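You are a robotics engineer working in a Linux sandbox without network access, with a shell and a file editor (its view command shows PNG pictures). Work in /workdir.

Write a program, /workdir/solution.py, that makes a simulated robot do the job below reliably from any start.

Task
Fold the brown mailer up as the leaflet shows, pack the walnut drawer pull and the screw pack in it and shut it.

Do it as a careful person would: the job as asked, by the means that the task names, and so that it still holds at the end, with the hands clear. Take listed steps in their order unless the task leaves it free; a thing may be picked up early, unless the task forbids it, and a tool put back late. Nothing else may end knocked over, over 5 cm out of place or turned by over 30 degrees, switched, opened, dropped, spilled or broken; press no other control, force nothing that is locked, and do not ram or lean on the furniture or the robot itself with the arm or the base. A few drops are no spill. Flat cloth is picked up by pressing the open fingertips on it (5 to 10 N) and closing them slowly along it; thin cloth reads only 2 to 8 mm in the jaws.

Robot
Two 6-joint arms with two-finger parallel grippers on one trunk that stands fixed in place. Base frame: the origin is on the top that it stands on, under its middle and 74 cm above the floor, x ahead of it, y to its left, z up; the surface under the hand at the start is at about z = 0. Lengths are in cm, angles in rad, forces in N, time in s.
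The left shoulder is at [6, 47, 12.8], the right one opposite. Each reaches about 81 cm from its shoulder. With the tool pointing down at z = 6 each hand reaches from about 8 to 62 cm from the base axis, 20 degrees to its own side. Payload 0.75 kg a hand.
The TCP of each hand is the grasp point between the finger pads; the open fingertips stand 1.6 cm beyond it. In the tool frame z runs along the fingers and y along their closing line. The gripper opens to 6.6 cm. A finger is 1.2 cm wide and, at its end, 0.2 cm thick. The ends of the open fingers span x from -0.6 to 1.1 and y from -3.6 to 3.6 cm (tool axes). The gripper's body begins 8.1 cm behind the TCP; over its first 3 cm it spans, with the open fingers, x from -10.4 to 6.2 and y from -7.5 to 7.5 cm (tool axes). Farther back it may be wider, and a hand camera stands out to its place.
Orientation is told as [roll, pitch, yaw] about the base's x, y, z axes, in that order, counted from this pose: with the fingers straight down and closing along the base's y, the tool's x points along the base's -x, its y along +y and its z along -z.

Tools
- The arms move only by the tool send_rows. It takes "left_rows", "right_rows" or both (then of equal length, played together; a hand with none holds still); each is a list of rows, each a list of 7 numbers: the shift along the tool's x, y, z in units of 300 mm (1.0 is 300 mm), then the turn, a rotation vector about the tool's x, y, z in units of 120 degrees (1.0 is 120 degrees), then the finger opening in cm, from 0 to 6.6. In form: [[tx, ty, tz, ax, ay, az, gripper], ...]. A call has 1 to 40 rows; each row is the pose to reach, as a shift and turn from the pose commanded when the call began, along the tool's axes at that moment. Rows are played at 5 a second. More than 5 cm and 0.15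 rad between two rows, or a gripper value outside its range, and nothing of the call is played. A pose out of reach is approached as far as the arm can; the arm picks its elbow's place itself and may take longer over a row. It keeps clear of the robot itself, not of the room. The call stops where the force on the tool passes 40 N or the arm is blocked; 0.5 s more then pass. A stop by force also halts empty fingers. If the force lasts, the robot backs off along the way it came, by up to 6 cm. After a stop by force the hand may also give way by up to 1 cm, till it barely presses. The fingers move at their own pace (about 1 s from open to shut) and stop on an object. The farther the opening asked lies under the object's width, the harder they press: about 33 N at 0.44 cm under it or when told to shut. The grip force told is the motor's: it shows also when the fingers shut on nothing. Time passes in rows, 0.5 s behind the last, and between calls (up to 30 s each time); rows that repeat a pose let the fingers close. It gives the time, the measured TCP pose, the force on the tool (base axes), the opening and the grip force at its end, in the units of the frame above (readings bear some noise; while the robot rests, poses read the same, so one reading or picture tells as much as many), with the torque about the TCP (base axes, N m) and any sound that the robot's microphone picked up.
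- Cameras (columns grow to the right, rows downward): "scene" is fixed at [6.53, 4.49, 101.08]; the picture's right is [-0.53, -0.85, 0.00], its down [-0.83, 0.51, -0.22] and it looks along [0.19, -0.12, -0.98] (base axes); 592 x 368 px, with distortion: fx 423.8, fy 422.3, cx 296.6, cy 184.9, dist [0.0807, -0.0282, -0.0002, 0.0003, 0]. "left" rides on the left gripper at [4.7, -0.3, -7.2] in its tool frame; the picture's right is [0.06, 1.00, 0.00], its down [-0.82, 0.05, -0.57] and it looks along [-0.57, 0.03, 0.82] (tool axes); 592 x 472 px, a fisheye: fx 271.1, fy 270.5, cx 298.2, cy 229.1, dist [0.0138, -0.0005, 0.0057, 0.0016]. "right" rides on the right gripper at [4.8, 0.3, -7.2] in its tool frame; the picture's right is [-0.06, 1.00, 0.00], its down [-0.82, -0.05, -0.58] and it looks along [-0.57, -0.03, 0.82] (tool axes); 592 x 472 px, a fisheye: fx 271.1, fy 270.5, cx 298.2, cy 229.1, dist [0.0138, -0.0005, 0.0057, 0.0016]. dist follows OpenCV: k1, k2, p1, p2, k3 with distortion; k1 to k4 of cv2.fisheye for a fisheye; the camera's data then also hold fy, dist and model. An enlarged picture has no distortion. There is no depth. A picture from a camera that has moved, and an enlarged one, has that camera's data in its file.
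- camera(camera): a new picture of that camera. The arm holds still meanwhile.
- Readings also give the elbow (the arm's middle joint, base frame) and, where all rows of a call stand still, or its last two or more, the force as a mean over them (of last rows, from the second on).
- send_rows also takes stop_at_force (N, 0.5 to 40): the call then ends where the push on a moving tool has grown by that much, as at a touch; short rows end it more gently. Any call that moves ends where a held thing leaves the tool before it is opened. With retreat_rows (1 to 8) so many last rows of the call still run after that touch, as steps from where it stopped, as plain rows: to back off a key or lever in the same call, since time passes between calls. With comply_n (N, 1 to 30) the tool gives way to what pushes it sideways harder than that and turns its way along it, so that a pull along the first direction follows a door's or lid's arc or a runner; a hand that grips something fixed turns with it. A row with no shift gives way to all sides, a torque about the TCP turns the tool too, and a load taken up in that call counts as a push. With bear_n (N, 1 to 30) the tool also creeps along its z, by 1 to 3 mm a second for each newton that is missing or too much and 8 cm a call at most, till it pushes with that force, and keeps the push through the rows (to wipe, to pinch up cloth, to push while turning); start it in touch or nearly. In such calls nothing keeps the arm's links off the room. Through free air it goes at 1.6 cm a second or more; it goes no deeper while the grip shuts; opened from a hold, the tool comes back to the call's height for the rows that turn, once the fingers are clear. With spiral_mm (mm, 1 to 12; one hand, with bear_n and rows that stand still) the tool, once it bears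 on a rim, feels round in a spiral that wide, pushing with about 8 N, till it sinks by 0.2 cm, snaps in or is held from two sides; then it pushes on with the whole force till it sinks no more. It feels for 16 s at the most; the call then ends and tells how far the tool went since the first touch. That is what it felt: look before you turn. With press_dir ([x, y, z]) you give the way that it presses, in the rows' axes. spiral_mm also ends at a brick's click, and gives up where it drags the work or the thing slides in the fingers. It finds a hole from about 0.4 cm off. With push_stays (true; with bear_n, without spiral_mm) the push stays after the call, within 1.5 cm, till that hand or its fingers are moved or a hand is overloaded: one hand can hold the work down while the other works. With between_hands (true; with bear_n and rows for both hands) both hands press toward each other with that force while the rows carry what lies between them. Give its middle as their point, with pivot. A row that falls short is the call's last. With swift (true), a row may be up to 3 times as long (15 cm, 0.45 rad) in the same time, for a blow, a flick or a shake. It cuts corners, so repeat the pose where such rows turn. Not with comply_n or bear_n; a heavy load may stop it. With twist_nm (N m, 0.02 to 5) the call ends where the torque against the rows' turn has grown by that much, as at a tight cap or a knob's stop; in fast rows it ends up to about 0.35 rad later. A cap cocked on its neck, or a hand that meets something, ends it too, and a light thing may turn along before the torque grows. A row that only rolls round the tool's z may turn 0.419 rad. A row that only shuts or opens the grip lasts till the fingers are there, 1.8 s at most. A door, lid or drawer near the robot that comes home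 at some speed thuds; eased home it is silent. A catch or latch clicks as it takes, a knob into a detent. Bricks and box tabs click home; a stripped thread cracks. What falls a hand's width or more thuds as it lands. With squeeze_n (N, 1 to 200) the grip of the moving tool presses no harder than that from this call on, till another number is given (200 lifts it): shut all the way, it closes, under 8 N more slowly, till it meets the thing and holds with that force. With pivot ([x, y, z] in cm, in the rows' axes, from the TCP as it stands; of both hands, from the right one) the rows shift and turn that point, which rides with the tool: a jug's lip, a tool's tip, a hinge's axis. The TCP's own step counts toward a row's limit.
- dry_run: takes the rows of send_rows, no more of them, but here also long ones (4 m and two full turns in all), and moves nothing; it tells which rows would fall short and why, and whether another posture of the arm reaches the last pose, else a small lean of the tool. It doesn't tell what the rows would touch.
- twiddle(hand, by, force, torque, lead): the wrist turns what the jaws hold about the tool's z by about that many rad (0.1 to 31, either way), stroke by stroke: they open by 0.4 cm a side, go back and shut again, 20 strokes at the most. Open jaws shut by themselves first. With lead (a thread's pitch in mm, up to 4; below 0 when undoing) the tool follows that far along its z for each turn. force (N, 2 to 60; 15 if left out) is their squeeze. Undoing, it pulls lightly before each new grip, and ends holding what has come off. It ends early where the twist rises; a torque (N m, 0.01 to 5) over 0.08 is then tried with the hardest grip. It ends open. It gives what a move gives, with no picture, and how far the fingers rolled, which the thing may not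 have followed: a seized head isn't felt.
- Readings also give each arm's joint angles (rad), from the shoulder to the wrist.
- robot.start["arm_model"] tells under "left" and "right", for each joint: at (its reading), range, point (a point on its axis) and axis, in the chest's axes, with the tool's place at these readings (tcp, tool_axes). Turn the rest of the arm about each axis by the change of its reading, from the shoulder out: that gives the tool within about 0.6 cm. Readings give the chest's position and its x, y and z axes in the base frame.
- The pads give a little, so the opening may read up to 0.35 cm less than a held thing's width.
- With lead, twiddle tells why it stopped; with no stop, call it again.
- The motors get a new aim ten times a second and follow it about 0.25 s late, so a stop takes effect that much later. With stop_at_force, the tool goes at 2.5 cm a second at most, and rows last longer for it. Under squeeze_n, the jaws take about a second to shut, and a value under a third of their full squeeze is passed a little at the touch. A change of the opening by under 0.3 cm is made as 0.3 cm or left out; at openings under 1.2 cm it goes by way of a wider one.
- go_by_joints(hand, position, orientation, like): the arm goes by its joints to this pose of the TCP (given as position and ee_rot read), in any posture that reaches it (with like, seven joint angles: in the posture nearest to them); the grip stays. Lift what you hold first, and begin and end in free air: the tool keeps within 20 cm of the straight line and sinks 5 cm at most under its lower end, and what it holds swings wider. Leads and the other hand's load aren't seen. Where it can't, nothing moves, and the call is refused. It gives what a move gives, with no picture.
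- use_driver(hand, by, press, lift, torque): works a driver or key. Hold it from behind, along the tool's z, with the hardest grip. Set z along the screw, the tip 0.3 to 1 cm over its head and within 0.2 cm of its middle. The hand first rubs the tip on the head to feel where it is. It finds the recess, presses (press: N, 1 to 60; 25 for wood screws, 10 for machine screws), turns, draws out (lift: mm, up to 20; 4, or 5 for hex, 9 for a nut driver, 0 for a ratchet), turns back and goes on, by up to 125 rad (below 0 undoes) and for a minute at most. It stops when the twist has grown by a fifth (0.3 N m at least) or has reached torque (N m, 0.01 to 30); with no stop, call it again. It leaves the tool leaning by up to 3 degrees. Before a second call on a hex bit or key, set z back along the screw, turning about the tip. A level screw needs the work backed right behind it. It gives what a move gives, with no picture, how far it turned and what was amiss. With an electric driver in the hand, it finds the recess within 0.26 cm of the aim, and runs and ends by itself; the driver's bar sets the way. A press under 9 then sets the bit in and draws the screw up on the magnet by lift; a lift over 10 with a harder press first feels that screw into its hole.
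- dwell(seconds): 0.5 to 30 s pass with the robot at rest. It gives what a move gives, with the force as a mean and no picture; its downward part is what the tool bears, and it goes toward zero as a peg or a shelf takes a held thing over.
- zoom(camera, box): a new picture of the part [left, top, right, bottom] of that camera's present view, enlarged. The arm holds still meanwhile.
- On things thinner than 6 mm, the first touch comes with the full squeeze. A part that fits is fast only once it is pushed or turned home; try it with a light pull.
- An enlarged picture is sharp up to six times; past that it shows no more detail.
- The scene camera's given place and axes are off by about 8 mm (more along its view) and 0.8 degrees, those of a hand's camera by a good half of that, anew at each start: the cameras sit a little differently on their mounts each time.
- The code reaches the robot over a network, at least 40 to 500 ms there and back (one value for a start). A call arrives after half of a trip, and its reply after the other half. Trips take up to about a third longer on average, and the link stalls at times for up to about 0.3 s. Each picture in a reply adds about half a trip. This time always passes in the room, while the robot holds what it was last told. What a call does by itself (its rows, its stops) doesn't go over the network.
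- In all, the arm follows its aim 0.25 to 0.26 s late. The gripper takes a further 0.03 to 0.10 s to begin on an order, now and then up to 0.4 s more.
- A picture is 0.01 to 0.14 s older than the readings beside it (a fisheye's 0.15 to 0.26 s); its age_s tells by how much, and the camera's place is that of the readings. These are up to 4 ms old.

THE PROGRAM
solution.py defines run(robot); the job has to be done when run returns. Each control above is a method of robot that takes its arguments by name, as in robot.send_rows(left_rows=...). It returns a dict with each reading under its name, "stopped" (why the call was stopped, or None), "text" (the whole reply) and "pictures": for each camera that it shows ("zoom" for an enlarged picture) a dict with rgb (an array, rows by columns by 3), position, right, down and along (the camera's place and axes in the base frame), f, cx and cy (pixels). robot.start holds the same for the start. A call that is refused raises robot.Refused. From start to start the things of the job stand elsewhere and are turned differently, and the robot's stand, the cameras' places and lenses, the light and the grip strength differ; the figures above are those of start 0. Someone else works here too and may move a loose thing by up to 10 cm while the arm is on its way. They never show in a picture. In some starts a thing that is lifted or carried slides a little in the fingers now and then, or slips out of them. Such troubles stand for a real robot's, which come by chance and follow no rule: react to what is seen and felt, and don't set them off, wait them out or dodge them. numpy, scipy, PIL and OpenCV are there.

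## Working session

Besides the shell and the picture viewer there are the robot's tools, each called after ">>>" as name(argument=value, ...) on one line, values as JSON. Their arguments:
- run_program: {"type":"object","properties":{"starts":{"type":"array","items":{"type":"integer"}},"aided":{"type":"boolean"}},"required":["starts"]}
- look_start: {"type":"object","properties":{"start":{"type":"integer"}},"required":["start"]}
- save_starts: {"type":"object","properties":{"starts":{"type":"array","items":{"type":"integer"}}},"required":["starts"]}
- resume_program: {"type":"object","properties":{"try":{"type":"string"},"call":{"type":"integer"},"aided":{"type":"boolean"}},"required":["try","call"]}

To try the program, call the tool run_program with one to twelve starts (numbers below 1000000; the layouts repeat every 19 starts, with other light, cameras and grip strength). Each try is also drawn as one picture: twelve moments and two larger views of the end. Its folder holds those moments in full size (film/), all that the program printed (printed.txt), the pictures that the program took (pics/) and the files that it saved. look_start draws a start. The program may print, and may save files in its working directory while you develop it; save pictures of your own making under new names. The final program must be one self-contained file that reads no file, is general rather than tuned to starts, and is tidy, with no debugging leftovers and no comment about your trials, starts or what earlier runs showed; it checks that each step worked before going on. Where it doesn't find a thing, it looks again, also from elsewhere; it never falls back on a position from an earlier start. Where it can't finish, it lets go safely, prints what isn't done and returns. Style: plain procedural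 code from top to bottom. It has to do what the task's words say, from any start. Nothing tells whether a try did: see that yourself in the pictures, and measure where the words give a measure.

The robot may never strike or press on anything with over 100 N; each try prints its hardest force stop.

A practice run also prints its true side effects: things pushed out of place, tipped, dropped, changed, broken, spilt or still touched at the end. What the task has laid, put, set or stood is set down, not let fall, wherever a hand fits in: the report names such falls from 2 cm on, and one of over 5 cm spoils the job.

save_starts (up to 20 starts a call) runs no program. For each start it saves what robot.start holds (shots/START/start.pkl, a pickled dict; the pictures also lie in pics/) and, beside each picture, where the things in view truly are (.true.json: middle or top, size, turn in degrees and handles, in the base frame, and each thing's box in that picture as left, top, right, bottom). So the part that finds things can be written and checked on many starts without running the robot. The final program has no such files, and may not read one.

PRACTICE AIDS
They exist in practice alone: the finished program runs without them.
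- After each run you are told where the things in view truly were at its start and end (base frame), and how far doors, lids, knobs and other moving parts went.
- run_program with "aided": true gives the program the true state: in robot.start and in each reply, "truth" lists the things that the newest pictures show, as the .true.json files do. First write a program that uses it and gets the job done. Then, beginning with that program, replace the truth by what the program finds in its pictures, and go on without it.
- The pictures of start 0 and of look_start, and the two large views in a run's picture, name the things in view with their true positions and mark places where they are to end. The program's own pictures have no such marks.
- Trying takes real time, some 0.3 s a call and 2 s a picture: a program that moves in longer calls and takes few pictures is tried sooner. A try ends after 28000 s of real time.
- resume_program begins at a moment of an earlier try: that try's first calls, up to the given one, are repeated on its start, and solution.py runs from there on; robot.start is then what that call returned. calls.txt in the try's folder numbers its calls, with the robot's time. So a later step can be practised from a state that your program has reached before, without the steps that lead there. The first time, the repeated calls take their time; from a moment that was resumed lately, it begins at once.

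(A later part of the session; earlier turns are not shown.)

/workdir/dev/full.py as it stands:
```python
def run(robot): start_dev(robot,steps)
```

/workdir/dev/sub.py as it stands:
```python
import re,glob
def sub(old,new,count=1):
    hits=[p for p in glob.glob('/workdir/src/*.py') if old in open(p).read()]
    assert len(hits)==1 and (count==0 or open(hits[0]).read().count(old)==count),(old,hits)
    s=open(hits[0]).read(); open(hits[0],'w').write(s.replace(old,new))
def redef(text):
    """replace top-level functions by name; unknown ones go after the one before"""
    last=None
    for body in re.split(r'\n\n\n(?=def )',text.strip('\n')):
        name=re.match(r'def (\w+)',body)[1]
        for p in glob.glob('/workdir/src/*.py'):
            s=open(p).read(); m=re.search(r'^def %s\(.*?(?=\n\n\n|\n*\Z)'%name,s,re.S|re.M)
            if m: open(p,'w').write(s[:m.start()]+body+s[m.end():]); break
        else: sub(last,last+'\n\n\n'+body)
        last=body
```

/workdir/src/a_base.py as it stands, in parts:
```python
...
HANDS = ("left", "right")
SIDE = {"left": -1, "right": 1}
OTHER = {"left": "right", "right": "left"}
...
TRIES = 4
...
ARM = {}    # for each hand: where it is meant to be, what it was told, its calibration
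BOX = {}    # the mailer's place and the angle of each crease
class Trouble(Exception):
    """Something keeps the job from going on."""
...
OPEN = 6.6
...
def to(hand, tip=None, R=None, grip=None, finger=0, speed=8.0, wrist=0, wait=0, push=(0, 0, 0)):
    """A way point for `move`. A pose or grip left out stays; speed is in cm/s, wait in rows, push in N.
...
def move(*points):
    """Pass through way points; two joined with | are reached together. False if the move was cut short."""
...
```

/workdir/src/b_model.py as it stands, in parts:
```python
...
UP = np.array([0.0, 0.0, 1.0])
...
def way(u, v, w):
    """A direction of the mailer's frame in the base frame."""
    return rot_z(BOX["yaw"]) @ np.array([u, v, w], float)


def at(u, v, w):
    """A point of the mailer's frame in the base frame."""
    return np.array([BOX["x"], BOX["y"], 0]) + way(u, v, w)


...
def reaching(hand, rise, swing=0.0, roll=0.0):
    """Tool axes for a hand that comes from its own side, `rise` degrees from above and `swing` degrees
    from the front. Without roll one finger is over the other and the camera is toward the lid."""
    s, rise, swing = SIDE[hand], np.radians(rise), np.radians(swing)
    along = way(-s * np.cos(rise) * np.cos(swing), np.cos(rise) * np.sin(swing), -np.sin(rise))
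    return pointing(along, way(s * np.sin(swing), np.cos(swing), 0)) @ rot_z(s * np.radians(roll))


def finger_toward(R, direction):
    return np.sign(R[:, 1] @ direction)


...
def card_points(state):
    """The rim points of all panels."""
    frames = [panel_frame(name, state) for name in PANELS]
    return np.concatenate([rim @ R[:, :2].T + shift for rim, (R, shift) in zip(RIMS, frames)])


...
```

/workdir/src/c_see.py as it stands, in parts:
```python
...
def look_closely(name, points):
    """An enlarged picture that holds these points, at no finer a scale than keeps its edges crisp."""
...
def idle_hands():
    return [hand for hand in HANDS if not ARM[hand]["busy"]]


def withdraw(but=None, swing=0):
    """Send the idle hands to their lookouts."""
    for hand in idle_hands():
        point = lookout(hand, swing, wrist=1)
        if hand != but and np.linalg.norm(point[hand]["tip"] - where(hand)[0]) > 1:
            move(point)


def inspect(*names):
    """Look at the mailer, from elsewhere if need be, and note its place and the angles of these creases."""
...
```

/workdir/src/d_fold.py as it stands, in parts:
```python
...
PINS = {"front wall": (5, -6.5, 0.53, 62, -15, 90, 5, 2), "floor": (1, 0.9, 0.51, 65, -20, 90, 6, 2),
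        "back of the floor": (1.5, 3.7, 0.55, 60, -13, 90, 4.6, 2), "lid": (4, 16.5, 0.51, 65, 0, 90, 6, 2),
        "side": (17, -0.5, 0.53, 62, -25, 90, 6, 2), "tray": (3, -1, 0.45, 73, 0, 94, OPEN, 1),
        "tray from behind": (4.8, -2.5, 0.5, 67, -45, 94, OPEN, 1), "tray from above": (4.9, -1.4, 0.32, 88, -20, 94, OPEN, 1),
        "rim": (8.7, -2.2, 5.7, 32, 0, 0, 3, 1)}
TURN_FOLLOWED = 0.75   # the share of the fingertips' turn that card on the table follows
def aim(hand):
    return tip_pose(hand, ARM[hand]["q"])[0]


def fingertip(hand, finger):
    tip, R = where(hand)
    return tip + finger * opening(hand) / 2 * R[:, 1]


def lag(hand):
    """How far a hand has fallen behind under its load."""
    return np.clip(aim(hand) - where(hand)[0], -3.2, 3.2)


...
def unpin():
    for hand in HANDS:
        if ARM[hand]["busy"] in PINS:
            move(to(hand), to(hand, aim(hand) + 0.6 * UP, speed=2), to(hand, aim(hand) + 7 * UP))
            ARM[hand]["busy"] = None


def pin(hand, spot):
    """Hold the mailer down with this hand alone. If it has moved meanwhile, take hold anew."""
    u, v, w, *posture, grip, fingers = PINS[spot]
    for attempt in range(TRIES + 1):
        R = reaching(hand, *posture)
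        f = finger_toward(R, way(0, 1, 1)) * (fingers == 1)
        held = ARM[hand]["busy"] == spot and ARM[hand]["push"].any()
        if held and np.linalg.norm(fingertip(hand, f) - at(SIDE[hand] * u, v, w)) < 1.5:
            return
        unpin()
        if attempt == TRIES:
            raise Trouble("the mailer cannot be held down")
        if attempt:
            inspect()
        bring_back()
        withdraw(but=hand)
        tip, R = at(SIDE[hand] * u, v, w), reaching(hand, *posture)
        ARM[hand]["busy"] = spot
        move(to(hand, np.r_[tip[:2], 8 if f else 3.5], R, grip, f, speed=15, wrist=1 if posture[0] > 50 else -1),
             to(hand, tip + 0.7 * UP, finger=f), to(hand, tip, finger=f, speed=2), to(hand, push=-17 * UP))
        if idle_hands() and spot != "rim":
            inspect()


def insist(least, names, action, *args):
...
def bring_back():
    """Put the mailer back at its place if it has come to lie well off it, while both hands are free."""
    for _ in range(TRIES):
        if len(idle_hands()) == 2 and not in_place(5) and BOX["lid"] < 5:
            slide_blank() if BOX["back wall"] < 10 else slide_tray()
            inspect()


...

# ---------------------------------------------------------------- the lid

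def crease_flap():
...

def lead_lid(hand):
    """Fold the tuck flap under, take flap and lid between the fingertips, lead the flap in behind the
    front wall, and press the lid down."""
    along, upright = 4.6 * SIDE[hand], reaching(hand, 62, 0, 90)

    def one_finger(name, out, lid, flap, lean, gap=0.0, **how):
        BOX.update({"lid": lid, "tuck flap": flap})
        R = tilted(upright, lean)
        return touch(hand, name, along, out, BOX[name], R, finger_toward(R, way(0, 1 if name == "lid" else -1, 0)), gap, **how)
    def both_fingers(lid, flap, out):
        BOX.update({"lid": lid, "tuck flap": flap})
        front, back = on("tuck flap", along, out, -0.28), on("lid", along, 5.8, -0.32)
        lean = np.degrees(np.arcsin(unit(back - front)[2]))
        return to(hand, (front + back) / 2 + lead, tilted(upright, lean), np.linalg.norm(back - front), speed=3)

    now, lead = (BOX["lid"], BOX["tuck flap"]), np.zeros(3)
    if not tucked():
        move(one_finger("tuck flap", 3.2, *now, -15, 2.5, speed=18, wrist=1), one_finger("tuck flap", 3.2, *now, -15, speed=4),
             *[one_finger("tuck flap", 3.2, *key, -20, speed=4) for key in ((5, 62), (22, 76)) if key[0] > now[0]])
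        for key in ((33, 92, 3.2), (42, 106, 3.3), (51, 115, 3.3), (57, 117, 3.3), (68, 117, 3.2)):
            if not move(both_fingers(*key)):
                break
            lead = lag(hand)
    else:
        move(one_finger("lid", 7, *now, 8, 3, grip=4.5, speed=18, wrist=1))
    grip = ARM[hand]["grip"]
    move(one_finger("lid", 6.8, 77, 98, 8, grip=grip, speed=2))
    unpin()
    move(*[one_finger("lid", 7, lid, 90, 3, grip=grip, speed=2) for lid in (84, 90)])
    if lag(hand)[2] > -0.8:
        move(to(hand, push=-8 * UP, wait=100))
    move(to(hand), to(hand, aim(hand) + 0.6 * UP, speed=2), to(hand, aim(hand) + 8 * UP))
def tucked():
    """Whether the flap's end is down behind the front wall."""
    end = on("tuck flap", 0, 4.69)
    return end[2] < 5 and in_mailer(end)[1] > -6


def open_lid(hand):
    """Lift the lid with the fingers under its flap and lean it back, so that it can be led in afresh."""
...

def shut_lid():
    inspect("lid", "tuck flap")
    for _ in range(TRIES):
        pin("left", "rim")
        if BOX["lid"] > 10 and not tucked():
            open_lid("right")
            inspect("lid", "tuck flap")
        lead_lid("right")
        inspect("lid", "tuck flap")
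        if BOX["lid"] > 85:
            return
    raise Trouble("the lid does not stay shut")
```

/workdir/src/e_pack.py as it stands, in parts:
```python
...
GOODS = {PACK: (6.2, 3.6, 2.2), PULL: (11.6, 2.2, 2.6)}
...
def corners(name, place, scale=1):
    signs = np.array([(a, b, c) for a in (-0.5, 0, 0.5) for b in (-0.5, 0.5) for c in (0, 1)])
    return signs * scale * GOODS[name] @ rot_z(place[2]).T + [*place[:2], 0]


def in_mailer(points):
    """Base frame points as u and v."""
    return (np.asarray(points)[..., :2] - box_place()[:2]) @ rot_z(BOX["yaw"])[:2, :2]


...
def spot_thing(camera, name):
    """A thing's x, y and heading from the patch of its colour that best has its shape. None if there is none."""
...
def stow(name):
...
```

```bash
cd /workdir && cat > tmp/ed.py <<'E'
exec(open('/workdir/dev/sub.py').read())
sub('''def pin(hand, spot):''','''def holds(hand, spot):
    """Whether a hand presses on that spot of the mailer."""
    u, v, w, *posture, _, fingers = PINS[spot]
    tip = fingertip(hand, finger_toward(reaching(hand, *posture), way(0, 1, 1)) * (fingers == 1))
    return ARM[hand]["busy"] == spot and ARM[hand]["push"].any() and np.linalg.norm(tip - at(SIDE[hand] * u, v, w)) < 1.5


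def pin(hand, spot):''')
redef('''
def pin(hand, spot):
    """Hold the mailer down with this hand alone. If it has moved meanwhile, take hold anew.
    On the rim the push leans inward, lest the mailer tip over its edge."""
    u, v, w, *posture, grip, fingers = PINS[spot]
    for attempt in range(TRIES + 1):
        if holds(hand, spot):
            return
        unpin()
        if attempt == TRIES:
            raise Trouble("the mailer cannot be held down")
        if attempt:
            inspect()
        bring_back()
        withdraw(but=hand)
        tip, R = at(SIDE[hand] * u, v, w), reaching(hand, *posture)
        f = finger_toward(R, way(0, 1, 1)) * (fingers == 1)
        ARM[hand]["busy"] = spot
        move(to(hand, np.r_[tip[:2], 8 if f else 3.5], R, grip, f, speed=15, wrist=1 if posture[0] > 50 else -1),
             to(hand, tip + 0.7 * UP, finger=f), to(hand, tip, finger=f, speed=2),
             to(hand, push=way(-3.5 * SIDE[hand], 0, -13) if spot == "rim" else -16 * UP))
        if idle_hands() and spot != "rim":
            inspect()
''')
sub('"rim": (8.7, -2.2, 5.7, 32, 0, 0, 3, 1)','"rim": (8.55, -2.2, 5.65, 32, 0, 0, 3.2, 1)')
sub('''            if not move(both_fingers(*key)):
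                break
            lead = lag(hand)
''','''            if not holds(OTHER[hand], "rim"):
                move(to(hand, grip=OPEN), to(hand, aim(hand) + 8 * UP))
                return unpin()
            if not move(both_fingers(*key)):
                break
            lead = lag(hand)
''')
redef('''
def shut_lid():
    inspect("lid", "tuck flap")
    for attempt in range(TRIES):
        if BOX["lid"] > 5 and not tucked():
            pin("left", "rim")
            open_lid("right")
        if attempt and not tucked():
            unpin()
            inspect("lid", "tuck flap")
            for name in GOODS:
                if not lies_in_tray(name):
                    stow(name)
        pin("left", "rim")
        lead_lid("right")
        inspect("lid", "tuck flap")
        if BOX["lid"] > 85:
            return
    raise Trouble("the lid does not stay shut")


def lies_in_tray(name):
    """Whether a thing is seen in the tray, clear of where the lid's wings come down."""
    inspect()
    places = (spot_thing(look_closely(camera, card_points(BOX)), name) for camera in ("scene", *HANDS))
    return any(place is not None and (np.abs(in_mailer(corners(name, place))) < (7.8, 5.7)).all() for place in places)
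''')
# the shutting goes behind the goods
s=open('/workdir/src/d_fold.py').read(); k=s.index('def lead_lid')
open('/workdir/src/d_fold.py','w').write(s[:k])
open('/workdir/src/e_shut.py','w').write('# ---------------------------------------------------------------- shutting\n\n'+s[k:])
sub('# ---------------------------------------------------------------- the lid\n',"# ---------------------------------------------------------------- the lid's wings and flap\n")
E
python3 tmp/ed.py; cat tmp/m.py; cat dev/mock.py; time python3 tmp/m.py 6 | tail -40
```

```text
exec(open('/workdir/dev/mock.py').read())
mock_start(int(sys.argv[1])); steps(0,int(sys.argv[2]) if len(sys.argv)>2 else 99)
# kinematic stand-in for the robot: joint margins, clearances, drawings
exec(open('/workdir/dev/off.py').read())
from scipy.spatial import ConvexHull, cKDTree
def _box(x0,x1,y0,y1,z0,z1): return np.array([[x,y,z] for x in(x0,x1) for y in(y0,y1) for z in(z0,z1)],float)
def hand_parts(g):
    P=[]
    for f in(-1,1):
        P.append(np.array([[x,f*(g/2+y),z] for z,xs,ys in((1.6,(-.25,.75),(0,.22)),(-3,(-2.1,2.0),(.55,2.2)),(-5,(-3,2.5),(.8,2.5)),(-7.2,(-2,1.7),(.8,2.5))) for x in xs for y in ys]))
    return P+[_box(-2,1.7,-7.5,7.5,-10,-7.2),_box(1.7,6.2,-1.3,1.3,-9.5,-6.8),_box(-11,-3,-2.4,2.4,-14,-9.5),_box(-2.7,2.7,-3,3,-23,-10)]
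def arm_parts(h,q,g):
    tcp,R,pts,ax=links(h,q); out=[p@R.T+tcp for p in hand_parts(g)]
    for a,b,y in((pts[2],pts[3],ax[4]),(pts[1],pts[2],ax[1])):
        x=unit(b-a); out.append(_box(-2,np.linalg.norm(b-a)+2,-3,3,-2.5,2.5)@np.array([x,y,np.cross(x,y)])+a)
    return out
def dense(p,step=0.8):
    H=ConvexHull(p); E={tuple(sorted((t[i],t[(i+1)%3]))) for t in H.simplices for i in range(3)}
    return np.concatenate([np.linspace(p[a],p[b],int(np.linalg.norm(p[a]-p[b])/step)+2) for a,b in E])
def panel_poly(n,st):
    R,t=panel_frame(n,st); return np.c_[np.array(PANELS[n][3],float),np.zeros(len(PANELS[n][3]))]@R.T+t
_pp={}
def panel_pts(n,st):
    if n not in _pp:
        o=np.array(PANELS[n][3],np.float32); g=np.array([(u,v) for u in np.arange(o[:,0].min(),o[:,0].max(),.4) for v in np.arange(o[:,1].min(),o[:,1].max(),.4) if cv2.pointPolygonTest(o,(float(u),float(v)),False)>=0]+[p for a,b in zip(o,np.roll(o,1,0)) for p in np.linspace(a,b,int(np.linalg.norm(a-b)/.3)+2)])
        _pp[n]=np.c_[g,np.zeros(len(g))]
    R,t=panel_frame(n,st); return _pp[n]@R.T+t
PARTN=['fin-','fin+','rail','eye','d405','wrist','fore','upper']
def card_hits(h,q,g,st,margin=0.0):
    out=[]; P={n:panel_pts(n,st) for n in PANELS}
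    for pn,p in zip(PARTN,arm_parts(h,q,g)):
        E=ConvexHull(p).equations
        for n in PANELS:
            d=(P[n]@E[:,:3].T+E[:,3]).max(1).min()-0.15
            if d<margin: out.append(f"{h[0]}.{pn}/{''.join(w[0] for w in n.split())}{d:.1f}")
    return out
def clear(st):
    o={}; D={}
    for h in HANDS:
        q,g=st[h]; P=arm_parts(h,q,g); D[h]=np.concatenate([dense(p,1.2) for p in P[:7]])
        o[h[0]+'q5']=abs(q[4]); o[h[0]+'lim']=min((q-JOINT_LOW).min(),(JOINT_HIGH-q).min())
        o[h[0]+'tab']=min(p[:,2].min() for p in P[2:]); o[h[0]+'pole']=np.hypot(D[h][:,0],D[h][:,1]).min()-2.2
        o[h[0]+'leaf']=(44+0.6*np.minimum(D[h][:,2],26)-D[h][:,0]+np.maximum(D[h][:,2]-27,0)*3).min()
    o['hands']=cKDTree(D['left']).query(D['right'])[0].min(); return o
def draw(st,eye,size=(400,300),f=2600,mid=None):
    mid=at(0,0,6) if mid is None else mid; z=-unit(way(*eye)); x=unit(np.cross(z,UP+1e-3*way(0,1,0)))
    cam=dict(position=mid-300*z,axes=np.array([x,np.cross(z,x),z]),f=f,cx=size[0]/2,cy=size[1]/2)
    im=np.full((size[1],size[0],3),235,np.uint8); zb=np.full(im.shape[:2],1e9); X,Y=np.meshgrid(np.arange(size[0]),np.arange(size[1])); ray=rays(cam,np.stack([X,Y],-1))
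    def face(p,n,col,edge=False):
        m=np.zeros(zb.shape,np.uint8); px=np.round(project(cam,p)*8).astype(np.int32); cv2.fillPoly(m,[px],1,shift=3)
        if edge: cv2.polylines(m,[px],True,2,shift=3)
        i=np.nonzero(m); dd=np.linalg.norm(p-cam['position'],axis=1); d=np.clip(((p[0]-cam['position'])@n)/(ray[i]@n+1e-9),dd.min()-.5,dd.max()); k=d<zb[i]; i=(i[0][k],i[1][k])
        zb[i]=d[k]; im[i]=np.array(col)*(0.55+0.45*abs(n@unit([.3,.5,.8])))*np.where(m[i]==2,.4,1)[:,None]
    for n in PANELS: face(panel_poly(n,st['box']),panel_frame(n,st['box'])[0][:,2],(110,170,220),True)
    parts=[(p,(200,120,90) if h=='left' else (110,160,110)) for h in HANDS for p in arm_parts(h,*st[h])]+[(_box(-2,2,-2,2,0,12),(90,90,90))]
    for p,c in parts:
        H=ConvexHull(p)
        for t,e in zip(H.simplices,H.equations):
            if e[:3]@z<0.05: face(p[t],e[:3],c)
    return im
TR=[]; SHOTS=[]
def _state(): return dict({h:(ARM[h]['q'].copy(),ARM[h]['grip']) for h in HANDS},box=dict(BOX))
def _play(tracks,**k):
    for k in range(len(next(iter(tracks.values())))):
        for h,t in tracks.items(): ARM[h].update(q=t[k][0],grip=t[k][1],push=t[k][2])
        TR.append(_state())
    return True
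CLOCK=[0]; QUIET=[True]
def _status(tag=''):
    C=[clear(s) for s in TR[::3]+[_state()]]; m={k:min(c[k] for c in C) for k in C[0]}
    lim=dict(q5=-1,lim=.05,tab=.8,pole=2.8,leaf=2,ands=2.5); CLOCK[0]+=len(TR)/5+1
    bad=[f'{k}={v:.2f}' for k,v in m.items() if v<lim[k[1:]]]+[x for h in HANDS for x in card_hits(h,*_state()[h],BOX,0.3) if 'fin' not in x]
    if bad or not QUIET[0]: print(f"{tag}: {len(TR)/5:.1f}s",*[np.round(ARM[h]['q'][3:],1) for h in HANDS],*bad)
    TR.clear()
_move0=move
def _mmove(*a,**k):
    r=_move0(*a,**k); _status(caller()); return r
THINGS={}
def _opening(h):
    g=ARM[h]['grip']; return 2.2 if g==0 else g
def _spot(c,n): return JOB['goods'].get(n,THINGS[n])
def mock(x,y,yaw,**angles):
    G=globals(); G.update(play=_play,move=_mmove,mark=lambda t:print('--',t,round(CLOCK[0])),say=print,where=lambda h:tip_pose(h,ARM[h]['q']),opening=_opening,snap=lambda tag,*c:SHOTS.append((tag,_state())),jump=lambda h,q:ARM[h].update(q=q),
        look=lambda n:dict(name=n),look_closely=lambda n,p:dict(name=n),fit_box=lambda c,n:True,find_box=lambda *a:None,trace_blank=lambda c:1,view_weight=lambda *a:0,calibrate=lambda s:True,spot_thing=_spot,MOCK=True)
    BOX.clear(); BOX.update(x=x,y=y,yaw=np.radians(yaw),**{n:0 for n in PANELS}); BOX.update({k.replace('_',' '):v for k,v in angles.items()}); TR.clear(); SHOTS.clear(); JOB.clear(); JOB.update(heard=0,goods={},surveys=[]); JOB['reading']={'left_ft_force':[0,0,0],'right_ft_force':[0,0,0]}; CLOCK[0]=0
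    for h in HANDS: g=lookout(h)[h]; ARM[h]=dict(offset=np.zeros(6),way=np.zeros(6),grip=6.6,push=np.zeros(3),q=joints_for(h,g['tip'],g['R']),busy=None)
def mock_start(i):
    T={t['name']:t for f in glob.glob(f'/workdir/shots/{i}/pics/*.true.json') for t in json.load(open(f))['things']}
    m=T['brown mailer']; mock(*m['centre'][:2],m['yaw'])
    for n in GOODS: THINGS[n]=np.r_[T[n]['centre'][:2],np.radians(T[n]['yaw'])]
    JOB['reading']=pickle.load(open(f'/workdir/shots/{i}/start.pkl','rb'))
    for h in HANDS: adopt_pose(h)
def sheet(eyes=((0.3,-1,0.7),),cols=4,pick=None,**k):
    ims=[]
    for tag,st in SHOTS if pick is None else [SHOTS[i] for i in pick]:
        for e in eyes: ims.append(cv2.putText(draw(st,e,**k),tag,(3,14),0,.5,(0,0,200)))
    while len(ims)%cols: ims.append(ims[0]*0)
    cv2.imwrite('/workdir/tmp/a.png',np.vstack([np.hstack(ims[i:i+cols]) for i in range(0,len(ims),cols)]))
-- 1 ind the mailer 21
-- 2 he goods aside 64
-- 3 r to its place 97
raise_front_wall: 10.8s [-0.5  0.7  1.1] [ 0.6 -0.5  1.3] hands=1.41
-- 4 the front wall 220
overfold: 6.6s [-0.8  0.6  1.7] [ 1.3  1.4 -2.4] rleaf=1.39 r.rail/l0.2 r.rail/tf-1.3 r.rail/rlw0.2 r.eye/rlw-1.0
overfold: 0.6s [-0.8  0.6  1.7] [ 1.2  1.4 -2.3] r.rail/l0.0 r.rail/tf-0.3 r.eye/rlw-1.4
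overfold: 0.6s [-0.8  0.6  1.7] [ 1.2  1.3 -2.3] r.eye/rlw-0.8
overfold: 0.6s [-0.8  0.6  1.7] [ 1.2  1.2 -2.2] r.eye/rlw-0.4
overfold: 0.4s [-0.8  0.6  1.7] [ 1.1  1.2 -2.1] r.eye/bw0.1 r.eye/rbe0.1 r.eye/rlw-0.4
overfold: 0.2s [-0.8  0.6  1.7] [ 1.1  1.2 -2.1] r.eye/bw0.1 r.eye/rbe0.1 r.eye/rlw-0.4
overfold: 14.2s [-0.8  0.6  1.7] [ 1.1  1.2 -2.1] r.eye/bw0.1 r.eye/rbe0.1 r.eye/rlw-0.4
-- 5  the back wall 337
-- 6 ld in the ears 423
roll_over: 1.8s [-0.5  0.8  1.5] [-0.1  1.3 -1.8] hands=2.34
roll_over: 2.0s [-0.5  0.8  1.5] [-0.1  1.3 -1.8] hands=2.35
roll_over: 2.0s [-0.5  0.8  1.5] [ 0.3  0.4 -2.2] hands=2.48
roll_over: 2.2s [-0.5  0.8  1.5] [-0.1  1.3 -1.8] hands=2.35
roll_over: 2.4s [-0.5  0.8  1.5] [ 0.   1.2 -1.8] hands=2.37
-- 7 ight side wall 506
roll_over: 1.8s [0.1 1.3 1.8] [ 0.5  0.8 -1.5] hands=2.34
roll_over: 2.0s [0.1 1.3 1.8] [ 0.5  0.8 -1.5] hands=2.35
roll_over: 2.0s [-0.3  0.4  2.2] [ 0.5  0.8 -1.5] hands=2.48
roll_over: 2.2s [0.1 1.3 1.8] [ 0.5  0.8 -1.5] hands=2.35
roll_over: 2.4s [-0.   1.2  1.8] [ 0.5  0.8 -1.5] hands=2.37
-- 8 left side wall 591
-- 9 wings and flap 709
-- 10 the screw pack 738
-- 11 he drawer pull 763
-- 12 shut the lid 823
real	0m18.497s
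user	0m18.330s
sys	0m0.152s
```

```bash
cd /workdir && cp -r src bak/src_0700 && ./mk dev/full.py
```

```text
(no output)
```

>>> run_program(starts=[19,24,26,39,40,44,46,47,51,52,53,55], aided=true)

```text
start 19: the program ran to its end; ended at 760 s after 302 calls; force stops 0; side effects: order box is still touched; picture: runs/054_start19/film.png
truly, at the start (base frame, cm): brown mailer middle [22.3, 5.4, 0.2], turned -62.0 degrees; walnut drawer pull middle [18.9, -28.0, 1.3], turned -86.0 degrees; brown mailer inside top [22.7, 5.6, 0.3], turned -62.0 degrees; screw pack middle [40.0, -21.4, 1.1], turned 174.0 degrees; brown mailer lid middle [36.0, 12.6, 0.2], turned to -0.0 degrees (shut 90.0, open 0.0); brown mailer back wall middle [29.2, 9.0, 0.2], turned to -0.0 degrees (shut 90.0, open 0.0); brown mailer right lid wing middle [40.8, 3.7, 0.2], turned to 0.0 degrees (shut 90.0, open 0.0); brown mailer right back ear middle [34.4, -1.0, 0.2], turned to 0.0 degrees (shut 90.0, open 0.0); brown mailer tuck flap middle [42.4, 16.0, 0.2], turned to -0.0 degrees (shut 90.0, open 0.0); brown mailer left lid wing middle [31.3, 21.6, 0.2], turned to 0.0 degrees (shut 90.0, open 0.0); brown mailer right outer wall middle [28.0, -5.2, 0.2], turned to -0.0 degrees (shut 90.0, open 0.0); brown mailer left back ear middle [23.8, 18.9, 0.2], turned to 0.0 degrees (shut 90.0, open 0.0); brown mailer right wall top middle [29.4, -7.9, 0.2], turned to -0.0 degrees (shut 90.0, open 0.0); brown mailer right inner wall middle [30.7, -10.4, 0.2], turned to 0.0 degrees (shut 90.0, open 0.0); brown mailer left outer wall middle [16.7, 16.0, 0.2], turned to -0.0 degrees (shut 90.0, open 0.0); mailer leaflet middle [61.5, 10.1, 13.3], turned -86.0 degrees
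truly, at the end (base frame, cm): brown mailer middle [17.5, 0.4, 0.2], turned -88.0 degrees; walnut drawer pull middle [31.7, -45.1, 1.3], turned 179.0 degrees; brown mailer inside top [17.9, 0.4, 0.3], turned -88.0 degrees; brown mailer left front ear middle [14.2, 9.4, 2.7], turned to 89.5 degrees (shut 90.0, open 0.0); brown mailer left outer wall middle [17.2, 12.4, 0.2], turned to 0.3 degrees (shut 90.0, open 0.0); brown mailer left back ear middle [20.3, 9.4, 2.8], turned to 92.3 degrees (shut 90.0, open 0.0); brown mailer left wall top middle [17.1, 15.4, 0.2], turned to -0.4 degrees (shut 90.0, open 0.0); brown mailer front wall middle [12.2, 0.3, 2.8], turned to 87.8 degrees (shut 90.0, open 0.0); brown mailer left inner wall middle [17.0, 18.3, 0.2], turned to 0.4 degrees (shut 90.0, open 0.0); brown mailer back wall middle [22.8, 0.6, 2.8], turned to 87.3 degrees (shut 90.0, open 0.0); brown mailer left lid wing middle [22.8, 10.7, 10.5], turned to 0.6 degrees (shut 90.0, open 0.0); brown mailer lid middle [23.1, 0.6, 10.4], turned to -0.3 degrees (shut 90.0, open 0.0); brown mailer right front ear middle [14.7, -8.7, 2.7], turned to 88.4 degrees (shut 90.0, open 0.0); brown mailer right back ear middle [20.8, -8.5, 2.8], turned to 88.1 degrees (shut 90.0, open 0.0); brown mailer right inner wall middle [17.8, -9.6, 5.5], turned to 78.8 degrees (shut 90.0, open 0.0); brown mailer right outer wall middle [17.8, -10.5, 2.3], turned to 52.0 degrees (shut 90.0, open 0.0)
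truly, parts that move: brown mailer lid turns from 90 (shut) to 0 (open) degrees: -0 at the start, -0.3 to 7.3 on the way, -0.3 at the end; brown mailer back wall turns from 90 (shut) to 0 (open) degrees: -0 at the start, -0 to 147 on the way, 87.3 at the end; brown mailer right lid wing turns from 90 (shut) to 0 (open) degrees: 0 at the start, 0 to 36.6 on the way, 16 at the end; brown mailer right back ear turns from 90 (shut) to 0 (open) degrees: 0 at the start, -25.5 to 167.1 on the way, 88.1 at the end; brown mailer tuck flap turns from 90 (shut) to 0 (open) degrees: -0 at the start, -0 to 0.2 on the way, 0.1 at the end; brown mailer left lid wing turns from 90 (shut) to 0 (open) degrees: 0 at the start, 0 to 0.8 on the way, 0.6 at the end; brown mailer right outer wall turns from 90 (shut) to 0 (open) degrees: -0 at the start, -0 to 91.2 on the way, 52 at the end; brown mailer left back ear turns from 90 (shut) to 0 (open) degrees: 0 at the start, -25.5 to 166.1 on the way, 92.3 at the end

start 24: the program ran to its end; ended at 1099 s after 453 calls; force stops 10, the hardest at 51 N; side effects: none; picture: runs/054_start24/film.png
truly, at the start (base frame, cm): brown mailer middle [18.2, 7.7, 0.2], turned -105.0 degrees; walnut drawer pull middle [16.1, -28.4, 1.3], turned -128.0 degrees; brown mailer inside top [18.6, 7.6, 0.3], turned -105.0 degrees; screw pack middle [27.0, -25.2, 1.1], turned -168.0 degrees; brown mailer lid middle [33.1, 3.6, 0.2], turned to -0.0 degrees (shut 90.0, open 0.0); brown mailer back wall middle [25.7, 5.6, 0.2], turned to -0.0 degrees (shut 90.0, open 0.0); brown mailer right lid wing middle [30.5, -6.2, 0.2], turned to 0.0 degrees (shut 90.0, open 0.0); brown mailer right back ear middle [22.6, -5.2, 0.2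], turned to 0.0 degrees (shut 90.0, open 0.0); brown mailer tuck flap middle [40.1, 1.7, 0.2], turned to -0.0 degrees (shut 90.0, open 0.0); brown mailer right outer wall middle [15.0, -3.9, 0.2], turned to -0.0 degrees (shut 90.0, open 0.0); brown mailer left lid wing middle [35.8, 13.3, 0.2], turned to 0.0 degrees (shut 90.0, open 0.0); brown mailer right wall top middle [14.3, -6.8, 0.2], turned to -0.0 degrees (shut 90.0, open 0.0); brown mailer left back ear middle [28.5, 16.5, 0.2], turned to 0.0 degrees (shut 90.0, open 0.0); brown mailer right inner wall middle [13.5, -9.6, 0.2], turned to 0.0 degrees (shut 90.0, open 0.0); brown mailer front wall middle [10.7, 9.7, 0.2], turned to 0.0 degrees (shut 90.0, open 0.0); brown mailer left outer wall middle [21.4, 19.2, 0.2], turned to -0.0 degrees (shut 90.0, open 0.0)
truly, at the end (base frame, cm): brown mailer middle [16.7, 1.0, 0.2], turned -81.0 degrees; walnut drawer pull middle [15.4, 0.5, 1.6], turned -81.0 degrees; brown mailer inside top [17.1, 1.1, 0.3], turned -81.0 degrees; screw pack middle [19.7, -1.3, 1.4], turned -81.0 degrees; brown mailer left wall top middle [15.3, 9.9, 5.4], turned to 93.5 degrees (shut 90.0, open 0.0); brown mailer right wall top middle [18.1, -7.9, 5.5], turned to 83.8 degrees (shut 90.0, open 0.0); brown mailer left lid wing middle [15.5, 8.7, 3.6], turned to 103.0 degrees (shut 90.0, open 0.0); brown mailer left back ear middle [18.2, 10.3, 2.6], turned to 89.4 degrees (shut 90.0, open 0.0); brown mailer left outer wall middle [15.3, 10.2, 2.8], turned to 89.5 degrees (shut 90.0, open 0.0); brown mailer left inner wall middle [15.4, 9.5, 2.8], turned to 85.7 degrees (shut 90.0, open 0.0); brown mailer right lid wing middle [17.9, -6.7, 3.6], turned to 102.9 degrees (shut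 90.0, open 0.0); brown mailer right outer wall middle [18.2, -8.2, 2.8], turned to 89.5 degrees (shut 90.0, open 0.0); brown mailer right inner wall middle [18.1, -7.5, 3.0], turned to 95.4 degrees (shut 90.0, open 0.0); brown mailer right front ear middle [15.2, -8.4, 2.7], turned to 89.4 degrees (shut 90.0, open 0.0); brown mailer right back ear middle [20.9, -7.5, 2.6], turned to 89.4 degrees (shut 90.0, open 0.0); brown mailer left front ear middle [12.4, 9.5, 2.7], turned to 89.4 degrees (shut 90.0, open 0.0)
truly, parts that move: brown mailer lid turns from 90 (shut) to 0 (open) degrees: -0 at the start, -39.2 to 88.4 on the way, 88.4 at the end; brown mailer back wall turns from 90 (shut) to 0 (open) degrees: -0 at the start, -0 to 145.3 on the way, 91.4 at the end; brown mailer right lid wing turns from 90 (shut) to 0 (open) degrees: 0 at the start, 0 to 172 on the way, 102.9 at the end; brown mailer right back ear turns from 90 (shut) to 0 (open) degrees: 0 at the start, -20.9 to 162 on the way, 89.4 at the end; brown mailer tuck flap turns from 90 (shut) to 0 (open) degrees: -0 at the start, -0.2 to 117 on the way, 91.1 at the end; brown mailer right outer wall turns from 90 (shut) to 0 (open) degrees: -0 at the start, -5.5 to 90.7 on the way, 89.5 at the end; brown mailer left lid wing turns from 90 (shut) to 0 (open) degrees: 0 at the start, 0 to 172 on the way, 103 at the end; brown mailer right wall top turns from 90 (shut) to 0 (open) degrees: -0 at the start, -3.5 to 90.1 on the way, 83.8 at the end

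start 26: the program ran to its end; ended at 850 s after 306 calls; force stops 0; side effects: order box is still touched; picture: runs/054_start26/film.png
truly, at the start (base frame, cm): brown mailer middle [22.4, 2.1, 0.2], turned -79.0 degrees; walnut drawer pull middle [21.8, -26.9, 1.3], turned -45.0 degrees; brown mailer inside top [22.8, 2.1, 0.3], turned -79.0 degrees; screw pack middle [35.0, -23.5, 1.1], turned -108.0 degrees; brown mailer back wall middle [30.1, 3.5, 0.2], turned to -0.0 degrees (shut 90.0, open 0.0); brown mailer right back ear middle [32.0, -7.5, 0.2], turned to 0.0 degrees (shut 90.0, open 0.0); brown mailer right outer wall middle [24.6, -9.7, 0.2], turned to -0.0 degrees (shut 90.0, open 0.0); brown mailer lid middle [37.6, 4.9, 0.2], turned to -0.0 degrees (shut 90.0, open 0.0); brown mailer right lid wing middle [39.5, -5.0, 0.2], turned to 0.0 degrees (shut 90.0, open 0.0); brown mailer right wall top middle [25.2, -12.7, 0.2], turned to -0.0 degrees (shut 90.0, open 0.0); brown mailer front wall middle [14.8, 0.6, 0.2], turned to 0.0 degrees (shut 90.0, open 0.0); brown mailer right inner wall middle [25.7, -15.5, 0.2], turned to 0.0 degrees (shut 90.0, open 0.0); brown mailer left back ear middle [27.9, 14.5, 0.2], turned to 0.0 degrees (shut 90.0, open 0.0); brown mailer right front ear middle [16.9, -10.4, 0.2], turned to -0.0 degrees (shut 90.0, open 0.0); brown mailer left outer wall middle [20.2, 13.9, 0.2], turned to -0.0 degrees (shut 90.0, open 0.0); brown mailer left lid wing middle [35.8, 14.9, 0.2], turned to 0.0 degrees (shut 90.0, open 0.0)
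truly, at the end (base frame, cm): brown mailer middle [16.9, 0.2, 0.2], turned -92.0 degrees; walnut drawer pull middle [30.7, -45.0, 1.3], turned 180.0 degrees; brown mailer inside top [17.3, 0.2, 0.3], turned -92.0 degrees; screw pack middle [36.8, -37.0, 1.1], turned -162.0 degrees; brown mailer left front ear middle [14.2, 9.2, 2.7], turned to 92.7 degrees (shut 90.0, open 0.0); brown mailer left outer wall middle [17.2, 12.2, 0.2], turned to 0.4 degrees (shut 90.0, open 0.0); brown mailer left back ear middle [20.2, 9.0, 2.8], turned to 92.5 degrees (shut 90.0, open 0.0); brown mailer left wall top middle [17.3, 15.2, 0.2], turned to -0.4 degrees (shut 90.0, open 0.0); brown mailer front wall middle [11.7, 0.4, 2.8], turned to 88.4 degrees (shut 90.0, open 0.0); brown mailer left inner wall middle [17.4, 18.1, 0.2], turned to 0.4 degrees (shut 90.0, open 0.0); brown mailer back wall middle [22.2, 0.1, 2.8], turned to 86.6 degrees (shut 90.0, open 0.0); brown mailer left lid wing middle [22.9, 10.1, 10.5], turned to 0.7 degrees (shut 90.0, open 0.0); brown mailer lid middle [22.6, 0.0, 10.4], turned to 0.5 degrees (shut 90.0, open 0.0); brown mailer right front ear middle [13.6, -8.7, 2.7], turned to 88.8 degrees (shut 90.0, open 0.0); brown mailer right back ear middle [19.7, -9.0, 2.8], turned to 87.8 degrees (shut 90.0, open 0.0); brown mailer right inner wall middle [16.6, -9.8, 5.4], turned to 78.9 degrees (shut 90.0, open 0.0)
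truly, parts that move: brown mailer back wall turns from 90 (shut) to 0 (open) degrees: -0 at the start, -0.1 to 145.8 on the way, 86.6 at the end; brown mailer right back ear turns from 90 (shut) to 0 (open) degrees: 0 at the start, -22.2 to 166.2 on the way, 87.8 at the end; brown mailer right outer wall turns from 90 (shut) to 0 (open) degrees: -0 at the start, -0 to 91.2 on the way, 51.9 at the end; brown mailer lid turns from 90 (shut) to 0 (open) degrees: -0 at the start, -0 to 6.4 on the way, 0.5 at the end; brown mailer right lid wing turns from 90 (shut) to 0 (open) degrees: 0 at the start, 0 to 38 on the way, 16 at the end; brown mailer right wall top turns from 90 (shut) to 0 (open) degrees: -0 at the start, -0.6 to 82.4 on the way, 41.1 at the end; brown mailer front wall turns from 90 (shut) to 0 (open) degrees: 0 at the start, 0 to 148.5 on the way, 88.4 at the end; brown mailer right inner wall turns from 90 (shut) to 0 (open) degrees: 0 at the start, 0 to 132.8 on the way, 78.9 at the end

start 39: the program ran to its end; ended at 1013 s after 407 calls; force stops 5, the hardest at 51 N; side effects: none; picture: runs/054_start39/film.png
truly, at the start (base frame, cm): brown mailer middle [25.0, -3.6, 0.2], turned -59.0 degrees; walnut drawer pull middle [21.8, -32.5, 1.3], turned -1.0 degrees; brown mailer inside top [25.3, -3.4, 0.3], turned -59.0 degrees; screw pack middle [45.5, -14.9, 1.1], turned -134.0 degrees; brown mailer back wall middle [31.7, 0.4, 0.2], turned to -0.0 degrees (shut 90.0, open 0.0); brown mailer left back ear middle [25.8, 9.9, 0.2], turned to 0.0 degrees (shut 90.0, open 0.0); brown mailer lid middle [38.2, 4.2, 0.2], turned to -0.0 degrees (shut 90.0, open 0.0); brown mailer left outer wall middle [18.8, 6.7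, 0.2], turned to -0.0 degrees (shut 90.0, open 0.0); brown mailer right back ear middle [37.3, -9.4, 0.2], turned to 0.0 degrees (shut 90.0, open 0.0); brown mailer front wall middle [18.3, -7.6, 0.2], turned to 0.0 degrees (shut 90.0, open 0.0); brown mailer left lid wing middle [33.1, 13.0, 0.2], turned to 0.0 degrees (shut 90.0, open 0.0); brown mailer right outer wall middle [31.1, -14.0, 0.2], turned to -0.0 degrees (shut 90.0, open 0.0); brown mailer left wall top middle [17.3, 9.3, 0.2], turned to -0.0 degrees (shut 90.0, open 0.0); brown mailer right lid wing middle [43.5, -4.4, 0.2], turned to 0.0 degrees (shut 90.0, open 0.0); brown mailer left front ear middle [12.6, 2.1, 0.2], turned to -0.0 degrees (shut 90.0, open 0.0); brown mailer right wall top middle [32.6, -16.5, 0.2], turned to -0.0 degrees (shut 90.0, open 0.0)
truly, at the end (base frame, cm): brown mailer middle [19.1, 1.4, 0.2], turned -90.0 degrees; walnut drawer pull middle [17.4, 1.4, 1.6], turned 89.0 degrees; brown mailer inside top [19.5, 1.4, 0.3], turned -90.0 degrees; brown mailer left wall top middle [19.1, 10.4, 5.4], turned to 93.5 degrees (shut 90.0, open 0.0); brown mailer right wall top middle [19.0, -7.6, 5.5], turned to 77.1 degrees (shut 90.0, open 0.0); brown mailer left outer wall middle [19.1, 10.8, 2.8], turned to 89.5 degrees (shut 90.0, open 0.0); brown mailer left lid wing middle [19.2, 9.2, 3.4], turned to 103.0 degrees (shut 90.0, open 0.0); brown mailer left inner wall middle [19.1, 10.0, 2.8], turned to 85.8 degrees (shut 90.0, open 0.0); brown mailer left back ear middle [22.0, 10.4, 2.6], turned to 89.4 degrees (shut 90.0, open 0.0); brown mailer left front ear middle [16.2, 10.4, 2.7], turned to 89.4 degrees (shut 90.0, open 0.0); brown mailer right outer wall middle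 [19.0, -8.0, 2.8], turned to 89.6 degrees (shut 90.0, open 0.0); brown mailer right inner wall middle [19.0, -7.2, 3.0], turned to 102.0 degrees (shut 90.0, open 0.0); brown mailer right lid wing middle [19.1, -6.4, 3.4], turned to 103.0 degrees (shut 90.0, open 0.0); brown mailer right back ear middle [21.9, -7.6, 2.6], turned to 89.5 degrees (shut 90.0, open 0.0); brown mailer right front ear middle [16.1, -7.6, 2.7], turned to 89.5 degrees (shut 90.0, open 0.0); brown mailer lid middle [19.1, 1.4, 5.2], turned to 91.3 degrees (shut 90.0, open 0.0)
truly, parts that move: brown mailer back wall turns from 90 (shut) to 0 (open) degrees: -0 at the start, -0 to 146.4 on the way, 91.3 at the end; brown mailer left back ear turns from 90 (shut) to 0 (open) degrees: 0 at the start, -23.9 to 164.6 on the way, 89.4 at the end; brown mailer lid turns from 90 (shut) to 0 (open) degrees: -0 at the start, -39.2 to 91.3 on the way, 91.3 at the end; brown mailer left outer wall turns from 90 (shut) to 0 (open) degrees: -0 at the start, -0.3 to 90.5 on the way, 89.5 at the end; brown mailer right back ear turns from 90 (shut) to 0 (open) degrees: 0 at the start, -23.9 to 169.3 on the way, 89.5 at the end; brown mailer front wall turns from 90 (shut) to 0 (open) degrees: 0 at the start, 0 to 152.6 on the way, 89.1 at the end; brown mailer left lid wing turns from 90 (shut) to 0 (open) degrees: 0 at the start, 0 to 172 on the way, 103 at the end; brown mailer right outer wall turns from 90 (shut) to 0 (open) degrees: -0 at the start, -1.7 to 91.2 on the way, 89.6 at the end

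start 40: the program ran to its end; ended at 856 s after 323 calls; force stops 2, the hardest at 50 N; side effects: order box is still touched; picture: runs/054_start40/film.png
truly, at the start (base frame, cm): brown mailer middle [16.6, 8.7, 0.2], turned -100.0 degrees; walnut drawer pull middle [24.1, -24.6, 1.3], turned 158.0 degrees; brown mailer inside top [17.0, 8.7, 0.3], turned -100.0 degrees; screw pack middle [24.8, -33.3, 1.1], turned 63.0 degrees; brown mailer lid middle [31.8, 5.9, 0.2], turned to -0.0 degrees (shut 90.0, open 0.0); brown mailer tuck flap middle [38.9, 4.6, 0.2], turned to -0.0 degrees (shut 90.0, open 0.0); brown mailer right lid wing middle [30.0, -4.0, 0.2], turned to 0.0 degrees (shut 90.0, open 0.0); brown mailer back wall middle [24.3, 7.3, 0.2], turned to -0.0 degrees (shut 90.0, open 0.0); brown mailer left lid wing middle [33.7, 15.8, 0.2], turned to 0.0 degrees (shut 90.0, open 0.0); brown mailer right back ear middle [22.1, -3.7, 0.2], turned to 0.0 degrees (shut 90.0, open 0.0); brown mailer left back ear middle [26.2, 18.4, 0.2], turned to 0.0 degrees (shut 90.0, open 0.0); brown mailer right outer wall middle [14.4, -3.1, 0.2], turned to -0.0 degrees (shut 90.0, open 0.0); brown mailer left outer wall middle [18.8, 20.5, 0.2], turned to -0.0 degrees (shut 90.0, open 0.0); brown mailer right wall top middle [13.9, -6.0, 0.2], turned to -0.0 degrees (shut 90.0, open 0.0); mailer leaflet middle [64.4, 1.0, 13.3], turned -90.0 degrees; brown mailer left wall top middle [19.3, 23.5, 0.2], turned to -0.0 degrees (shut 90.0, open 0.0)
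truly, at the end (base frame, cm): brown mailer middle [17.8, 1.0, 0.2], turned -89.0 degrees; walnut drawer pull middle [30.6, -44.7, 1.3], turned 180.0 degrees; brown mailer inside top [18.2, 1.0, 0.3], turned -89.0 degrees; screw pack middle [36.8, -36.8, 1.1], turned 19.0 degrees; brown mailer left front ear middle [14.6, 9.9, 2.7], turned to 89.7 degrees (shut 90.0, open 0.0); brown mailer left outer wall middle [17.5, 13.0, 0.2], turned to 0.4 degrees (shut 90.0, open 0.0); brown mailer left back ear middle [20.7, 9.9, 2.8], turned to 91.9 degrees (shut 90.0, open 0.0); brown mailer left wall top middle [17.5, 15.9, 0.2], turned to -0.5 degrees (shut 90.0, open 0.0); brown mailer front wall middle [12.6, 0.8, 2.8], turned to 88.3 degrees (shut 90.0, open 0.0); brown mailer left inner wall middle [17.4, 18.8, 0.2], turned to 0.5 degrees (shut 90.0, open 0.0); brown mailer back wall middle [23.1, 1.1, 2.8], turned to 87.1 degrees (shut 90.0, open 0.0); brown mailer left lid wing middle [23.2, 11.2, 10.5], turned to 0.8 degrees (shut 90.0, open 0.0); brown mailer lid middle [23.4, 1.1, 10.4], turned to 0.8 degrees (shut 90.0, open 0.0); brown mailer right front ear middle [15.1, -8.2, 2.7], turned to 88.5 degrees (shut 90.0, open 0.0); brown mailer right back ear middle [21.1, -8.0, 2.8], turned to 87.9 degrees (shut 90.0, open 0.0); brown mailer right inner wall middle [18.1, -9.1, 5.4], turned to 78.4 degrees (shut 90.0, open 0.0)
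truly, parts that move: brown mailer lid turns from 90 (shut) to 0 (open) degrees: -0 at the start, -0 to 6.9 on the way, 0.8 at the end; brown mailer tuck flap turns from 90 (shut) to 0 (open) degrees: -0 at the start, -0 to 0.2 on the way, 0.2 at the end; brown mailer right lid wing turns from 90 (shut) to 0 (open) degrees: 0 at the start, 0 to 37.4 on the way, 14.6 at the end; brown mailer back wall turns from 90 (shut) to 0 (open) degrees: -0 at the start, -0 to 146.4 on the way, 87.1 at the end; brown mailer left lid wing turns from 90 (shut) to 0 (open) degrees: 0 at the start, 0 to 1.1 on the way, 0.8 at the end; brown mailer right back ear turns from 90 (shut) to 0 (open) degrees: 0 at the start, -23.9 to 164.1 on the way, 87.9 at the end; brown mailer left back ear turns from 90 (shut) to 0 (open) degrees: 0 at the start, -23.9 to 165.4 on the way, 91.9 at the end; brown mailer right outer wall turns from 90 (shut) to 0 (open) degrees: -0 at the start, -2.5 to 90.7 on the way, 52.1 at the end

start 44: the program ran to its end; ended at 970 s after 399 calls; force stops 0; side effects: none; picture: runs/054_start44/film.png
truly, at the start (base frame, cm): brown mailer middle [19.9, -1.8, 0.2], turned -90.0 degrees; walnut drawer pull middle [16.3, -34.6, 1.3], turned -28.0 degrees; brown mailer inside top [20.3, -1.8, 0.3], turned -90.0 degrees; screw pack middle [28.7, -25.0, 1.1], turned -129.0 degrees; brown mailer back wall middle [27.7, -1.8, 0.2], turned to -0.0 degrees (shut 90.0, open 0.0); brown mailer lid middle [35.3, -1.8, 0.2], turned to -0.0 degrees (shut 90.0, open 0.0); brown mailer left back ear middle [27.5, 9.4, 0.2], turned to 0.0 degrees (shut 90.0, open 0.0); brown mailer left lid wing middle [35.4, 8.3, 0.2], turned to 0.0 degrees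 (shut 90.0, open 0.0); brown mailer right back ear middle [27.5, -13.0, 0.2], turned to 0.0 degrees (shut 90.0, open 0.0); brown mailer right lid wing middle [35.4, -11.9, 0.2], turned to 0.0 degrees (shut 90.0, open 0.0); brown mailer tuck flap middle [42.6, -1.8, 0.2], turned to -0.0 degrees (shut 90.0, open 0.0); brown mailer left outer wall middle [19.9, 10.2, 0.2], turned to -0.0 degrees (shut 90.0, open 0.0); brown mailer right outer wall middle [19.9, -13.8, 0.2], turned to -0.0 degrees (shut 90.0, open 0.0); brown mailer left wall top middle [19.9, 13.2, 0.2], turned to -0.0 degrees (shut 90.0, open 0.0); brown mailer front wall middle [12.1, -1.8, 0.2], turned to 0.0 degrees (shut 90.0, open 0.0); brown mailer right wall top middle [19.9, -16.8, 0.2], turned to -0.0 degrees (shut 90.0, open 0.0)
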